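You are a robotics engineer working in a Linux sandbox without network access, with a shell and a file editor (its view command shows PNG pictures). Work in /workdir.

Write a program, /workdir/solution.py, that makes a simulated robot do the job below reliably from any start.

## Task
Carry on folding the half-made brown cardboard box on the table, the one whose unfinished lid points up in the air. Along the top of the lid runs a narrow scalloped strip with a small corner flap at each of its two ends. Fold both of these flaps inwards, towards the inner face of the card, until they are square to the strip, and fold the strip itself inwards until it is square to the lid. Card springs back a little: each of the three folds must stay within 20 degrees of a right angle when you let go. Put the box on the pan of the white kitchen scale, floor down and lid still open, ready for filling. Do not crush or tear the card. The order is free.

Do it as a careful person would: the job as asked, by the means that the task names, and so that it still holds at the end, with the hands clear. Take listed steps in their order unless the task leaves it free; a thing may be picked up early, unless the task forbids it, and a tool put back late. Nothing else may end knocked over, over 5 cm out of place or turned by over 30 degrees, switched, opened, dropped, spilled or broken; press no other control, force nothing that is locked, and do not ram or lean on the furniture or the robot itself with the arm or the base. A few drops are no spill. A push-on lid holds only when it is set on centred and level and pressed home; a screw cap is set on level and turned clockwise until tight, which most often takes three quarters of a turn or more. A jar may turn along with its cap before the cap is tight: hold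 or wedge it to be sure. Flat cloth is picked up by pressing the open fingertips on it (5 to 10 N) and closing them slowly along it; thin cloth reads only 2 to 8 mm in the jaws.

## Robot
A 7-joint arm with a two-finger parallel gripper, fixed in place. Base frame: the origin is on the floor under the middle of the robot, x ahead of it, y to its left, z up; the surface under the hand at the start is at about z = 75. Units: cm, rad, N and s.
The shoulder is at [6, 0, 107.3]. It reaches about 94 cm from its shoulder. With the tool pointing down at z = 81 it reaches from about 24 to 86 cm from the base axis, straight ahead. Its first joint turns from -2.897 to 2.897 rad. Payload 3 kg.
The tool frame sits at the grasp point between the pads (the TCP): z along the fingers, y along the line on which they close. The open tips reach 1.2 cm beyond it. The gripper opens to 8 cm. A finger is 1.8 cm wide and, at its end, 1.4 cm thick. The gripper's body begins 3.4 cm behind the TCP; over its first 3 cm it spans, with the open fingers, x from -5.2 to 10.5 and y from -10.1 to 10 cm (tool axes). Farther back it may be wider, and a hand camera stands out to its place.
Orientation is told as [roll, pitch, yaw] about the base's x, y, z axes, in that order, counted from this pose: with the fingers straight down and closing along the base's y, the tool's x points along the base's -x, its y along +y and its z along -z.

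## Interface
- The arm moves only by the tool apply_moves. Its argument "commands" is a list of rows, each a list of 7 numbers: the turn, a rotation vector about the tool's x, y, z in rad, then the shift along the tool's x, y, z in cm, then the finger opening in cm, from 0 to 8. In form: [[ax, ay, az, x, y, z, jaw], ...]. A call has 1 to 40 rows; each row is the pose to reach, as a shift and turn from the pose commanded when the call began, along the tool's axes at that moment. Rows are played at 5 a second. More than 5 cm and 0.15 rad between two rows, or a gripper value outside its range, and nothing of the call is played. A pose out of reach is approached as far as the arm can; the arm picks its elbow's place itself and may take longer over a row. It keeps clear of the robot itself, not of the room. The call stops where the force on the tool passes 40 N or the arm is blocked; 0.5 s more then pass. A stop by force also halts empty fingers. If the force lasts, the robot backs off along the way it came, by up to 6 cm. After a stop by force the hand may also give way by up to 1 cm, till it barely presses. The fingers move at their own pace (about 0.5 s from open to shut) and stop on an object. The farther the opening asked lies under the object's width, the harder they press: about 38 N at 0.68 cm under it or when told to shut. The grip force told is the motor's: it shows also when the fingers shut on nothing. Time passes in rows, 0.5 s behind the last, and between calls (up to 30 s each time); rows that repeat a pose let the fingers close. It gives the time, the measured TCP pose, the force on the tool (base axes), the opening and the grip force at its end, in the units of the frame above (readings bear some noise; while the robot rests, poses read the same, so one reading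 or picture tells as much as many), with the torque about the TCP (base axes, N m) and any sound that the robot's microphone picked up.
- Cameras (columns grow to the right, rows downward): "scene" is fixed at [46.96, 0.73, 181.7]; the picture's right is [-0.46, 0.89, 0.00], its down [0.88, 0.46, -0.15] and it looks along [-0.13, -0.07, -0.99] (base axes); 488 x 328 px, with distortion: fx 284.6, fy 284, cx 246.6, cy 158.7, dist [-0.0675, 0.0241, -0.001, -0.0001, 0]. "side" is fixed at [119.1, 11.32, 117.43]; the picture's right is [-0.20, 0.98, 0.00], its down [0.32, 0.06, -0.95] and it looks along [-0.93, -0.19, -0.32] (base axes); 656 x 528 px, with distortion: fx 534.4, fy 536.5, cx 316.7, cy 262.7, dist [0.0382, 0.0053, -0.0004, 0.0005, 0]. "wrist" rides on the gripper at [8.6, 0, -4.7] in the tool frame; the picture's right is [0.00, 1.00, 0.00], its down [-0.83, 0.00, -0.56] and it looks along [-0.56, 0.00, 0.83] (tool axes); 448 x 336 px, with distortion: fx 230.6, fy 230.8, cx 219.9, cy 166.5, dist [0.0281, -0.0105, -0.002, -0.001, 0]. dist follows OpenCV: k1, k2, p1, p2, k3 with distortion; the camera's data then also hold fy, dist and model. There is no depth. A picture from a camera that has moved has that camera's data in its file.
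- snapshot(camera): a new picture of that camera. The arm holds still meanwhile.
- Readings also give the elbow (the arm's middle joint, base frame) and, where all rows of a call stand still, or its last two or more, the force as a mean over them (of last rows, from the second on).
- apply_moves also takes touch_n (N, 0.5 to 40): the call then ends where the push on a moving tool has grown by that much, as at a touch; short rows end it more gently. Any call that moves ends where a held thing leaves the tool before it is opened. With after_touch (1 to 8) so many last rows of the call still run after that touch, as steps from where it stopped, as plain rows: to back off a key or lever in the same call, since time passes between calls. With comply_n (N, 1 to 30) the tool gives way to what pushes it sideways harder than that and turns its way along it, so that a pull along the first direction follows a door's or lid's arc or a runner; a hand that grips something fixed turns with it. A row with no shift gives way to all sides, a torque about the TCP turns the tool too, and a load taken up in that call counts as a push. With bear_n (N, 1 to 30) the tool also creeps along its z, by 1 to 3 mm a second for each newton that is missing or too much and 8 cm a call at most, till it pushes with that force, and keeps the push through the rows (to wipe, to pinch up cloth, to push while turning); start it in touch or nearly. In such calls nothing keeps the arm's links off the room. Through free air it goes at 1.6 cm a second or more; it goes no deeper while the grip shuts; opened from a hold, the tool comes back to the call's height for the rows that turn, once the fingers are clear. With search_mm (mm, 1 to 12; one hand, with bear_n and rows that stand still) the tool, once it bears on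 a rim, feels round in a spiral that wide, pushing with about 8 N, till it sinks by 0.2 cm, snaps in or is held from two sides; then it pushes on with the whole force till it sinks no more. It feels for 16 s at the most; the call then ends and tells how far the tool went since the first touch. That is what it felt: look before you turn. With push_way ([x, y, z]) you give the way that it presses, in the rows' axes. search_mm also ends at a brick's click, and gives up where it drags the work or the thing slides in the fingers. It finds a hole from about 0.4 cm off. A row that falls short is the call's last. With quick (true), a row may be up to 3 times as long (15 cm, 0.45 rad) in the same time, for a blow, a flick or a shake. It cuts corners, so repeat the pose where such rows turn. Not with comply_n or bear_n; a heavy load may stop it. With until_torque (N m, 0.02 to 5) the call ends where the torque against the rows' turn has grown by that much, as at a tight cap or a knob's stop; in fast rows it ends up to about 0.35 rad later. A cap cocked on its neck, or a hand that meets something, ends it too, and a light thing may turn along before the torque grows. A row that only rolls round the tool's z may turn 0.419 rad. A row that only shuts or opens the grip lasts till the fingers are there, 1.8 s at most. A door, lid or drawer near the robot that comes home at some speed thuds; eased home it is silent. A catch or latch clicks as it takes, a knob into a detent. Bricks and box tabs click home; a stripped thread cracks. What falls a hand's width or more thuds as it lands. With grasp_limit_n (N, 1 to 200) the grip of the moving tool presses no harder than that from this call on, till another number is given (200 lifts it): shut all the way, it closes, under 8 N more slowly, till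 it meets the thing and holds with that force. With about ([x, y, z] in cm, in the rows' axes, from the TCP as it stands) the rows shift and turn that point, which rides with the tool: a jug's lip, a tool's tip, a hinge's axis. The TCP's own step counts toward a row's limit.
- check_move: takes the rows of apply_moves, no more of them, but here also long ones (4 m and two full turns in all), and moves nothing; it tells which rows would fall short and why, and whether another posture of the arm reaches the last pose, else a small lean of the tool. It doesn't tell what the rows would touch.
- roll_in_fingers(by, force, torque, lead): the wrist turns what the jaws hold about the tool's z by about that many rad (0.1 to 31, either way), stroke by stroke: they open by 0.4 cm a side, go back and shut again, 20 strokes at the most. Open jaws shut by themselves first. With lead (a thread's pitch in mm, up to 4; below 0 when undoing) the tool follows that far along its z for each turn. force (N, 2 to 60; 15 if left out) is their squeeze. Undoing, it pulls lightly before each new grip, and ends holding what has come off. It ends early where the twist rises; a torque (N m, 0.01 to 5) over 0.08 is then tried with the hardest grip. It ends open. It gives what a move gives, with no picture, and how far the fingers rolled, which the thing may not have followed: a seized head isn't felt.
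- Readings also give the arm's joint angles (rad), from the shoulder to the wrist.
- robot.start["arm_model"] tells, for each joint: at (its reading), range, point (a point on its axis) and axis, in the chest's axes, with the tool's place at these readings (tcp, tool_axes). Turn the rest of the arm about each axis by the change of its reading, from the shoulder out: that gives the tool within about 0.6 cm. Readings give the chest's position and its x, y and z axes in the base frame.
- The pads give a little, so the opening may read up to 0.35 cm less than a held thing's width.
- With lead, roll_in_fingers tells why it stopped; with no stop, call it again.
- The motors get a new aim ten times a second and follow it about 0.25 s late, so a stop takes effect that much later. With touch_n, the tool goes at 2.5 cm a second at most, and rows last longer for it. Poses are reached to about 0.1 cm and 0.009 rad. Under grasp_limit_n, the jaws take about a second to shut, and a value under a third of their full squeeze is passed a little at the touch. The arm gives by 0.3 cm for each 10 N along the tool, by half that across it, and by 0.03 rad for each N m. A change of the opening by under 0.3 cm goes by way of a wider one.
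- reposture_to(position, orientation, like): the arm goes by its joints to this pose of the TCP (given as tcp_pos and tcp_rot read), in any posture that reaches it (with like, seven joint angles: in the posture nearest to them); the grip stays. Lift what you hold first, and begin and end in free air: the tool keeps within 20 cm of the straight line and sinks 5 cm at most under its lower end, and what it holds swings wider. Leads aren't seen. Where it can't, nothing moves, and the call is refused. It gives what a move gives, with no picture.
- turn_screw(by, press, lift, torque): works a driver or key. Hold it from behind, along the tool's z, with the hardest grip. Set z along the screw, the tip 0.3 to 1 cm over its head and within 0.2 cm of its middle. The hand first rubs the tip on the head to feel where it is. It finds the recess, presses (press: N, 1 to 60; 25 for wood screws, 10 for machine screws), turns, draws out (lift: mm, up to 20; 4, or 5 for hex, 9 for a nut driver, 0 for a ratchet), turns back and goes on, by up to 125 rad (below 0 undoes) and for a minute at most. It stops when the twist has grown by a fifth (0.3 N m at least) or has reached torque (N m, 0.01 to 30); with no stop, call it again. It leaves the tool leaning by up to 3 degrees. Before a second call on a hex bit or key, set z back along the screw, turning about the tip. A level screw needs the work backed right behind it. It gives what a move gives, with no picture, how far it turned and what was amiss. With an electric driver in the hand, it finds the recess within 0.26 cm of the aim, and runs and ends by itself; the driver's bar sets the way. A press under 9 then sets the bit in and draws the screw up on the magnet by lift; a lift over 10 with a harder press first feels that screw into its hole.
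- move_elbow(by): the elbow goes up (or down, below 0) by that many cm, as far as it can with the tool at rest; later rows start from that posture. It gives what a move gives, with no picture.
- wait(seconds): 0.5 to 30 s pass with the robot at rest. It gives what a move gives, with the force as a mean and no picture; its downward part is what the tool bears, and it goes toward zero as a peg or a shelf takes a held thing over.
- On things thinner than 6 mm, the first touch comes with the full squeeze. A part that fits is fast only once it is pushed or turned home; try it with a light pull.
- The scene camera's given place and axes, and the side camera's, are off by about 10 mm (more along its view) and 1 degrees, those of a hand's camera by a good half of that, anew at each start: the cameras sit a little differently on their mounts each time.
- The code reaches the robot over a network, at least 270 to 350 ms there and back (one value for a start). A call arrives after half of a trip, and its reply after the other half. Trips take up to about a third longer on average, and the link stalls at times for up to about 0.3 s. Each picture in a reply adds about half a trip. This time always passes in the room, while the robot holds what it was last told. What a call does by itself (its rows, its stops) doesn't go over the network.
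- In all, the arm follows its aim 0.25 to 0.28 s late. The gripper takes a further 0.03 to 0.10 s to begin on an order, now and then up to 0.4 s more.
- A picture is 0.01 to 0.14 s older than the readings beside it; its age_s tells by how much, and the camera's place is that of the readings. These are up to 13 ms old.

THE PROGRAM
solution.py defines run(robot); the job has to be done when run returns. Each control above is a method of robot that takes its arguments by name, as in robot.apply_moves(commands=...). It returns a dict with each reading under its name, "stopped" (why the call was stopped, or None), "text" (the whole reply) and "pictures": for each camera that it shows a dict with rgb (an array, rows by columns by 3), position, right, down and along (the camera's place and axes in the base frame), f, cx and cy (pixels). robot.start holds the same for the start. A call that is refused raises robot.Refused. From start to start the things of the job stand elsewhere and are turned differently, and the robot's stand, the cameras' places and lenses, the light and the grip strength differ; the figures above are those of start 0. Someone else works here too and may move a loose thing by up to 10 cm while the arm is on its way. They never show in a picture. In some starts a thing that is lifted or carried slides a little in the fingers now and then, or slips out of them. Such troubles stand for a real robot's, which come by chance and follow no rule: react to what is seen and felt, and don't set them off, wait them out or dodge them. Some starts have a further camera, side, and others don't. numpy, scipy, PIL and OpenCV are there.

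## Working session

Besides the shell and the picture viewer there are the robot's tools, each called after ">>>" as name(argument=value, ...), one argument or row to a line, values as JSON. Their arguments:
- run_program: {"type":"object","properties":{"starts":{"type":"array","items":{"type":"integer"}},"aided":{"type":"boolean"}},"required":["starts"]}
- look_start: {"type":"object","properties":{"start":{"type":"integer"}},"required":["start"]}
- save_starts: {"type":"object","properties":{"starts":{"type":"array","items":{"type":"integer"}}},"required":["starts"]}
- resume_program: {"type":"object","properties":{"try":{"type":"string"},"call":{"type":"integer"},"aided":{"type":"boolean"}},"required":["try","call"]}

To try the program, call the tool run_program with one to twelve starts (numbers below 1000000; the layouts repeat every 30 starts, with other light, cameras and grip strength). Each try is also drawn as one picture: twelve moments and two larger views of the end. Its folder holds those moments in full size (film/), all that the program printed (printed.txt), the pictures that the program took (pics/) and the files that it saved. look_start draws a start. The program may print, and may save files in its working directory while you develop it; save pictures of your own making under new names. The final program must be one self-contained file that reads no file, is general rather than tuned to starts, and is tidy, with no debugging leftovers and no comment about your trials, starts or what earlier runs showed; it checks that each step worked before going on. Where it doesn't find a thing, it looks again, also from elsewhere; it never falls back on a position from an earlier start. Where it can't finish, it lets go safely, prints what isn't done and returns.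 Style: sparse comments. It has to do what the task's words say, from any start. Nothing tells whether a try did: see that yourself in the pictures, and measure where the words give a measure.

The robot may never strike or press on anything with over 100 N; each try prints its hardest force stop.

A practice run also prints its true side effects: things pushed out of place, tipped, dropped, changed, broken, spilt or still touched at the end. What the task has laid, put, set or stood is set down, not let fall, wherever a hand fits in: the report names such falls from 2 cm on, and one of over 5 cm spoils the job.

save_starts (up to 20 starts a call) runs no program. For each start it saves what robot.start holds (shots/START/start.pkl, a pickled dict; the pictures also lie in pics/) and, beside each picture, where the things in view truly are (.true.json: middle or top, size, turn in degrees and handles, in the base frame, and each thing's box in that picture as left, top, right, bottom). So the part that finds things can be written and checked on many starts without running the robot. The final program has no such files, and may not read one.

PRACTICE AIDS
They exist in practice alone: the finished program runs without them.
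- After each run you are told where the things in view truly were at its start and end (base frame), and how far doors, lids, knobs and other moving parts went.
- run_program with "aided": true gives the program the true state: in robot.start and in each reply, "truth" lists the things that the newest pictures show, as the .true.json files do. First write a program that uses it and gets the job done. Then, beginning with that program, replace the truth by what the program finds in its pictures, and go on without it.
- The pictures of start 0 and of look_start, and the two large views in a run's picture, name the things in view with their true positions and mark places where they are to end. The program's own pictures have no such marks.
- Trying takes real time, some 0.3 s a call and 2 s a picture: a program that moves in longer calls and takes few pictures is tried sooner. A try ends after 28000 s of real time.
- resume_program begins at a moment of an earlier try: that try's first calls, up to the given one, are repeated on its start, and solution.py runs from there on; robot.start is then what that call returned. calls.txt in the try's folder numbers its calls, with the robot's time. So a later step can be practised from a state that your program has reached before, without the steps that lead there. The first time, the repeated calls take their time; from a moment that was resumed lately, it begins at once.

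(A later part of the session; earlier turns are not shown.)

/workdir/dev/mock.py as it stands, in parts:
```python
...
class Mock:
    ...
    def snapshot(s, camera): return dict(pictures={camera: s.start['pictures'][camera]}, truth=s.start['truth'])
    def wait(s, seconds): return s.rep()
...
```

>>> run_program(
  starts=[78,62],
  aided=true,
)

```text
start 78: the program ran to its end; ended at 288 s after 118 calls; force stops 0; side effects: none; picture: runs/107_start78/film.png
truly, at the start (base frame, cm): right lid corner flap middle [45.7, 24.6, 95.9], turned to 10.0 degrees (shut 90.0, open 0.0); left lid corner flap middle [58.1, 8.0, 95.9], turned to 10.0 degrees (shut 90.0, open 0.0); front lid skirt middle [51.6, 16.1, 96.0], turned to 30.0 degrees (shut 90.0, open 0.0); half-folded box middle [58.7, 21.4, 75.0], turned 37.0 degrees; kitchen scale pan top [41.6, 55.8, 76.8], turned -45.0 degrees; lid left locking tongue middle [57.7, 7.3, 92.2], turned to -0.0 degrees (shut 11.0, open 0.0); lid right locking tongue middle [45.0, 24.4, 92.2], turned to -0.0 degrees (shut 11.0, open 0.0); lid panel middle [52.0, 16.3, 88.0], turned to -0.0 degrees (shut 90.0, open 0.0); left lid skirt middle [58.3, 7.9, 87.5], turned to -0.0 degrees (shut 90.0, open 0.0); right lid skirt middle [45.7, 24.8, 87.5], turned to -0.0 degrees (shut 90.0, open 0.0); back wall middle [53.4, 17.4, 78.5], turned to 79.5 degrees (shut 90.0, open 0.0); back right locking tongue middle [51.1, 25.7, 79.4], turned to -0.0 degrees (shut 25.0, open 0.0); back left corner flap middle [60.1, 12.8, 78.8], turned to 93.0 degrees (shut 90.0, open 0.0); back right corner flap middle [50.9, 25.1, 78.8], turned to 93.0 degrees (shut 90.0, open 0.0); front left locking tongue middle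 [65.9, 17.5, 79.6], turned to 25.0 degrees (shut 25.0, open 0.0); front right locking tongue middle [57.0, 29.4, 79.6], turned to 25.0 degrees (shut 25.0, open 0.0)
truly, at the end (base frame, cm): right lid corner flap middle [48.5, 51.4, 93.4], turned to 89.2 degrees (shut 90.0, open 0.0); left lid corner flap middle [36.9, 63.0, 93.4], turned to 89.4 degrees (shut 90.0, open 0.0); front lid skirt middle [42.6, 57.1, 95.6], turned to 81.2 degrees (shut 90.0, open 0.0); half-folded box middle [41.6, 56.0, 76.8], turned -135.0 degrees; kitchen scale pan top [41.6, 55.8, 76.8], turned -45.0 degrees; lid right locking tongue middle [51.9, 51.4, 94.0], turned to 0.0 degrees (shut 11.0, open 0.0); lid left locking tongue middle [36.9, 66.4, 94.0], turned to 0.0 degrees (shut 11.0, open 0.0); lid panel middle [45.2, 59.6, 89.8], turned to 18.5 degrees (shut 90.0, open 0.0); right lid skirt middle [52.7, 52.3, 89.3], turned to 0.2 degrees (shut 90.0, open 0.0); left lid skirt middle [37.8, 67.2, 89.3], turned to 0.2 degrees (shut 90.0, open 0.0); back right locking tongue middle [49.7, 52.8, 81.2], turned to -0.0 degrees (shut 25.0, open 0.0); front right locking tongue middle [44.4, 48.3, 81.4], turned to 25.0 degrees (shut 25.0, open 0.0); back wall middle [46.0, 60.5, 80.3], turned to 85.4 degrees (shut 90.0, open 0.0); back right corner flap middle [49.6, 53.1, 80.4], turned to 93.0 degrees (shut 90.0, open 0.0); right wall middle [47.2, 50.4, 80.1], turned to 90.0 degrees (shut 90.0, open 0.0); front left locking tongue middle [33.8, 58.8, 81.4], turned to 25.0 degrees (shut 25.0, open 0.0)
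truly, parts that move: right lid corner flap turns from 90 (shut) to 0 (open) degrees: 10 at the start, 10 to 90 on the way, 89.2 at the end; left lid corner flap turns from 90 (shut) to 0 (open) degrees: 10 at the start, 9.8 to 90.5 on the way, 89.4 at the end; front lid skirt turns from 90 (shut) to 0 (open) degrees: 30 at the start, 23.3 to 91.3 on the way, 81.2 at the end; lid left locking tongue turns from 11 (shut) to 0 (open) degrees: -0 at the start, -0 to -0 on the way, 0 at the end; lid right locking tongue turns from 11 (shut) to 0 (open) degrees: -0 at the start, -0 to -0 on the way, 0 at the end; lid panel turns from 90 (shut) to 0 (open) degrees: -0 at the start, -0 to 26.4 on the way, 18.5 at the end; left lid skirt turns from 90 (shut) to 0 (open) degrees: -0 at the start, -0 to 0.2 on the way, 0.2 at the end; right lid skirt turns from 90 (shut) to 0 (open) degrees: -0 at the start, -0 to 0.2 on the way, 0.2 at the end
S 6 -10 -1 29 9 10 err 0.2 1  m 0.85
S 21 -5 4 30 9 11 err 0.2 1  m 0.84
S 40 -12 1 26 10 89 err 0.2 1  m 0.84
S 55 -6 5 27 10 89 err 0.3 0  m 0.87
S 74 -12 5 26 90 89 err 0.2 1  m 0.88
S 88 -13 20 84 94 89 err 0.2 4  m 0.81
  scale 94 0.2
   c 103 14 None t 238.6 [64.14, 25.46, 82.24] F [-0.1, -0.1, -0.1] T [0.03, -0.01, 0.01] w 0.06 35.8 
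   c 104 40 2.0 t 247.4 [54.64, 29.25, 82.35] F [0.8, -0.1, -0.5] T [0.03, 0.02, 0.0] w 0.06 36.2 
   c 105 36 2.0 t 260.0 [36.71, 51.04, 82.21] F [-0.6, -0.6, -0.4] T [-0.03, 0.01, 0.0] w 0.06 35.7 
  hover 106 True (13, [78.2, 80.9]) 0.06 35.7
  down 109 81.1 flip -1 None
S 118 -5 19 80 94 88 err 0.1 4  m 0.85
Done: the three folds are square and the box stands on the scale.

start 62: the program ran to its end; ended at 233 s after 103 calls; force stops 0; side effects: none; picture: runs/107_start62/film.png
truly, at the start (base frame, cm): right lid corner flap middle [46.0, -31.5, 95.9], turned to 10.0 degrees (shut 90.0, open 0.0); left lid corner flap middle [66.1, -36.5, 95.9], turned to 10.0 degrees (shut 90.0, open 0.0); front lid skirt middle [55.9, -34.3, 96.0], turned to 30.0 degrees (shut 90.0, open 0.0); half-folded box middle [58.1, -25.8, 75.0], turned 76.0 degrees; kitchen scale pan top [74.5, 15.0, 76.8], turned -90.0 degrees; lid right locking tongue middle [45.5, -32.1, 92.2], turned to -0.0 degrees (shut 11.0, open 0.0); right lid skirt middle [45.9, -31.3, 87.5], turned to -0.0 degrees (shut 90.0, open 0.0); front right locking tongue middle [51.7, -20.6, 79.6], turned to 25.0 degrees (shut 25.0, open 0.0); front right corner flap middle [51.3, -20.9, 78.5], turned to 90.0 degrees (shut 90.0, open 0.0); lid panel middle [56.0, -34.0, 88.0], turned to -0.0 degrees (shut 90.0, open 0.0); right wall middle [50.3, -23.9, 78.3], turned to 90.0 degrees (shut 90.0, open 0.0); front wall middle [59.6, -20.0, 78.5], turned to 90.0 degrees (shut 90.0, open 0.0); back right locking tongue middle [49.5, -27.3, 79.4], turned to -0.0 degrees (shut 25.0, open 0.0); back right corner flap middle [49.7, -27.8, 78.8], turned to 93.0 degrees (shut 90.0, open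 0.0); lid left locking tongue middle [66.2, -37.3, 92.2], turned to -0.0 degrees (shut 11.0, open 0.0); kitchen scale tare button middle [64.1, 9.5, 76.9], slid to -0.0 (shut 0.0, open 0.2)
truly, at the end (base frame, cm): right lid corner flap middle [66.6, 12.7, 93.8], turned to 90.0 degrees (shut 90.0, open 0.0); left lid corner flap middle [83.0, 12.5, 93.8], turned to 89.7 degrees (shut 90.0, open 0.0); front lid skirt middle [74.8, 12.6, 96.0], turned to 81.0 degrees (shut 90.0, open 0.0); half-folded box middle [74.8, 15.0, 76.8], turned 89.0 degrees; kitchen scale pan top [74.5, 15.0, 76.8], turned -90.0 degrees; lid right locking tongue middle [64.2, 10.3, 94.2], turned to 0.0 degrees (shut 11.0, open 0.0); right lid skirt middle [64.3, 9.6, 89.4], turned to 0.1 degrees (shut 90.0, open 0.0); lid panel middle [74.8, 9.5, 89.9], turned to 11.3 degrees (shut 90.0, open 0.0); lid left locking tongue middle [85.4, 10.0, 94.2], turned to 0.0 degrees (shut 11.0, open 0.0); left lid skirt middle [85.3, 9.4, 89.4], turned to 0.1 degrees (shut 90.0, open 0.0); front right locking tongue middle [67.4, 18.6, 81.4], turned to 25.0 degrees (shut 25.0, open 0.0); back right locking tongue middle [66.8, 11.6, 81.2], turned to -0.0 degrees (shut 25.0, open 0.0); front right corner flap middle [67.0, 18.2, 80.3], turned to 90.0 degrees (shut 90.0, open 0.0); right wall middle [66.8, 15.1, 80.1], turned to 90.0 degrees (shut 90.0, open 0.0); back right corner flap middle [67.1, 11.6, 80.3], turned to 93.0 degrees (shut 90.0, open 0.0); front wall middle [74.9, 21.0, 80.3], turned to 90.0 degrees (shut 90.0, open 0.0)
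truly, parts that move: right lid corner flap turns from 90 (shut) to 0 (open) degrees: 10 at the start, 9.6 to 91 on the way, 90 at the end; left lid corner flap turns from 90 (shut) to 0 (open) degrees: 10 at the start, 9.9 to 90.9 on the way, 89.7 at the end; front lid skirt turns from 90 (shut) to 0 (open) degrees: 30 at the start, 28.1 to 91.2 on the way, 81 at the end; lid right locking tongue turns from 11 (shut) to 0 (open) degrees: -0 at the start, -0 to -0 on the way, 0 at the end; right lid skirt turns from 90 (shut) to 0 (open) degrees: -0 at the start, -0 to 0.1 on the way, 0.1 at the end; front right locking tongue turns from 25 (shut) to 0 (open) degrees: 25 at the start, 25 to 25 on the way, 25 at the end; front right corner flap turns from 90 (shut) to 0 (open) degrees: 90 at the start, 90 to 90 on the way, 90 at the end; lid panel turns from 90 (shut) to 0 (open) degrees: -0 at the start, -0 to 20.2 on the way, 11.3 at the end
S 6 -10 0 30 11 10 err 0.1 1  m 0.82
S 21 -5 5 29 10 9 err 0.1 1  m 0.78
S 40 -5 3 30 10 90 err 0.1 0  m 0.75
S 59 -5 3 29 90 90 err 0.1 0  m 0.77
S 73 -11 11 83 91 90 err 0.1 1  m 0.82
  scale 80 0.2
   c 89 14 None t 189.8 [59.72, -19.06, 82.22] F [-0.2, 0.1, -0.8] T [0.02, -0.02, 0.02] w 0.08 24.9 
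   c 90 28 2.0 t 208.0 [74.73, 22.0, 82.33] F [-0.2, -0.2, -0.1] T [0.08, 0.02, -0.02] w 0.08 25.0 
  hover 91 True (13, [78.1, 81.0]) 0.08 25.0
  down 94 81.27 flip -1 None
S 103 -4 11 81 92 89 err 0.1 2  m 0.88
Done: the three folds are square and the box stands on the scale.
```

```bash
cd /workdir; cat > solution.py <<'E'
def run(robot):
    s = robot.start
    print(s['text'][:420])
    print(robot.wait(seconds=1.5)['wrist_force'])
    for cam in ('scene', 'wrist'):
        for t in robot.snapshot(camera=cam).get('truth') or []:
            if t['name'] == 'half-folded box': print(t['centre'], t['yaw'], t['tilt'], t['foot_top_z'])
E
python3 - <<'E'
for r in ('106_start78','093_start62'):
    L=[l.split() for l in open(f'/workdir/runs/{r}/calls.txt') if l[0].isdigit()]
    t=[float(l[1]) for l in L]; out=[]
    run=[]
    for i,l in enumerate(L):
        if l[3]=='apply_moves': run.append((int(l[0]),round(t[i]-t[i-1],1)))
        else:
            if len(run)>=8: print(r,run)
            run=[]
E
```

```text
106_start78 [(86, 4.5), (87, 1.5), (88, 3.7), (89, 8.9), (90, 1.2), (91, 8.9), (92, 1.5), (93, 2.9), (94, 1.6), (95, 2.7), (96, 4.7), (97, 1.3)]
106_start78 [(130, 4.9), (131, 1.5), (132, 3.7), (133, 9.1), (134, 8.8), (135, 1.5), (136, 2.9), (137, 1.5), (138, 2.7), (139, 4.5), (140, 1.3)]
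106_start78 [(173, 5.0), (174, 1.7), (175, 3.8), (176, 9.0), (177, 8.7), (178, 1.6), (179, 2.9), (180, 1.5), (181, 2.7), (182, 4.7), (183, 1.3)]
093_start62 [(85, 4.4), (86, 1.4), (87, 3.6), (88, 11.1), (89, 10.7), (90, 1.3), (91, 2.9), (92, 1.4), (93, 2.6), (94, 4.4), (95, 1.2)]
```

>>> resume_program(
  try="106_start78",
  call=90,
  aided=true,
)

```text
start 78: the program ran to its end; ended at 217 s after 3 calls; force stops 0; side effects: half box front is still touched; picture: runs/108_start78/film.png
truly, at the start (base frame, cm): right lid corner flap middle [45.7, 24.6, 95.9], turned to 10.0 degrees (shut 90.0, open 0.0); left lid corner flap middle [58.1, 8.0, 95.9], turned to 10.0 degrees (shut 90.0, open 0.0); front lid skirt middle [51.6, 16.1, 96.0], turned to 30.0 degrees (shut 90.0, open 0.0); half-folded box middle [58.7, 21.4, 75.0], turned 37.0 degrees; kitchen scale pan top [41.6, 55.8, 76.8], turned -45.0 degrees; lid left locking tongue middle [57.7, 7.3, 92.2], turned to -0.0 degrees (shut 11.0, open 0.0); lid right locking tongue middle [45.0, 24.4, 92.2], turned to -0.0 degrees (shut 11.0, open 0.0); lid panel middle [52.0, 16.3, 88.0], turned to -0.0 degrees (shut 90.0, open 0.0); left lid skirt middle [58.3, 7.9, 87.5], turned to -0.0 degrees (shut 90.0, open 0.0); right lid skirt middle [45.7, 24.8, 87.5], turned to -0.0 degrees (shut 90.0, open 0.0); back wall middle [53.4, 17.4, 78.5], turned to 79.5 degrees (shut 90.0, open 0.0); back right locking tongue middle [51.1, 25.7, 79.4], turned to -0.0 degrees (shut 25.0, open 0.0); back left corner flap middle [60.1, 12.8, 78.8], turned to 93.0 degrees (shut 90.0, open 0.0); back right corner flap middle [50.9, 25.1, 78.8], turned to 93.0 degrees (shut 90.0, open 0.0); front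 left locking tongue middle [65.9, 17.5, 79.6], turned to 25.0 degrees (shut 25.0, open 0.0); front right locking tongue middle [57.0, 29.4, 79.6], turned to 25.0 degrees (shut 25.0, open 0.0)
truly, at the end (base frame, cm): right lid corner flap middle [58.1, 41.3, 95.0], turned to 89.4 degrees (shut 90.0, open 0.0); left lid corner flap middle [43.4, 34.0, 95.0], turned to 89.4 degrees (shut 90.0, open 0.0); front lid skirt middle [50.6, 37.9, 97.2], turned to 76.5 degrees (shut 90.0, open 0.0); half-folded box middle [51.6, 35.9, 76.4], turned -64.0 degrees; kitchen scale pan top [41.6, 55.8, 76.8], turned -45.0 degrees; front wall middle [54.5, 30.0, 78.4], turned to 89.9 degrees (shut 90.0, open 0.0); front left locking tongue middle [46.9, 28.7, 80.0], turned to 25.0 degrees (shut 25.0, open 0.0); front right locking tongue middle [60.2, 35.3, 80.0], turned to 25.0 degrees (shut 25.0, open 0.0); front left corner flap middle [46.3, 29.1, 79.1], turned to 90.0 degrees (shut 90.0, open 0.0); front right corner flap middle [60.3, 36.0, 79.1], turned to 90.0 degrees (shut 90.0, open 0.0); left wall middle [44.7, 31.7, 79.6], turned to 90.0 degrees (shut 90.0, open 0.0); right wall middle [59.1, 38.9, 79.6], turned to 90.0 degrees (shut 90.0, open 0.0); back right locking tongue middle [57.7, 41.7, 81.4], turned to -0.0 degrees (shut 25.0, open 0.0); back left corner flap middle [43.3, 35.3, 80.9], turned to 93.0 degrees (shut 90.0, open 0.0); back right corner flap middle [57.1, 42.1, 80.9], turned to 93.0 degrees (shut 90.0, open 0.0); back wall middle [49.0, 41.1, 81.2], turned to 79.6 degrees (shut 90.0, open 0.0)
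truly, parts that move: right lid corner flap turns from 90 (shut) to 0 (open) degrees: 10 at the start, 10 to 89.6 on the way, 89.4 at the end; left lid corner flap turns from 90 (shut) to 0 (open) degrees: 10 at the start, 10 to 89.9 on the way, 89.4 at the end; front lid skirt turns from 90 (shut) to 0 (open) degrees: 30 at the start, 28.2 to 91.2 on the way, 76.5 at the end; lid left locking tongue turns from 11 (shut) to 0 (open) degrees: -0 at the start, -0 to -0 on the way, 0 at the end; lid right locking tongue turns from 11 (shut) to 0 (open) degrees: -0 at the start, -0 to -0 on the way, 0 at the end; lid panel turns from 90 (shut) to 0 (open) degrees: -0 at the start, -0 to 19.2 on the way, 9.9 at the end; left lid skirt turns from 90 (shut) to 0 (open) degrees: -0 at the start, -0 to -0 on the way, -0 at the end; right lid skirt turns from 90 (shut) to 0 (open) degrees: -0 at the start, -0 to -0 on the way, -0 at the end
t: 213.2
tcp_pos: [54.89, 29.19, 82.39]
tcp_rot: [0.23, 0.0, 0.461]
wrist_force: [0.6, -0.3, -0.2]
wrist_torque: [0.01, -0.03, -0.01]
grip_width: 0.0
finger_force: 35.0
joint angles: [0.604, 0.469, -0.094, 2.128, 0.503, 0.59, -0.367]
elbow: [24.36, 11.65, 131.57]
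joints allow a turn about the tool's z of: [2.618, -4.189]
chest position: [0.0, -0.02, 107.31]
chest axes: [[1.0, 0.0, 0.0], [0.0, 1.0, 0.0], [0.0, 0.0, 1.
[0.0, 0.9, -0.2]
[51.6, 35.9, 76.4] -64.0 13 [75.0, 77.7]
[51.6, 35.9, 76.4] -64.0 13 [75.0, 77.7]
```

```bash
cp /workdir/dev/final_v3.py /workdir/solution.py
```

```text
(no output)
```

```bash
cd /workdir; cmp solution.py dev/final_v3.py && echo "solution is v3"
```

```text
solution is v3
```

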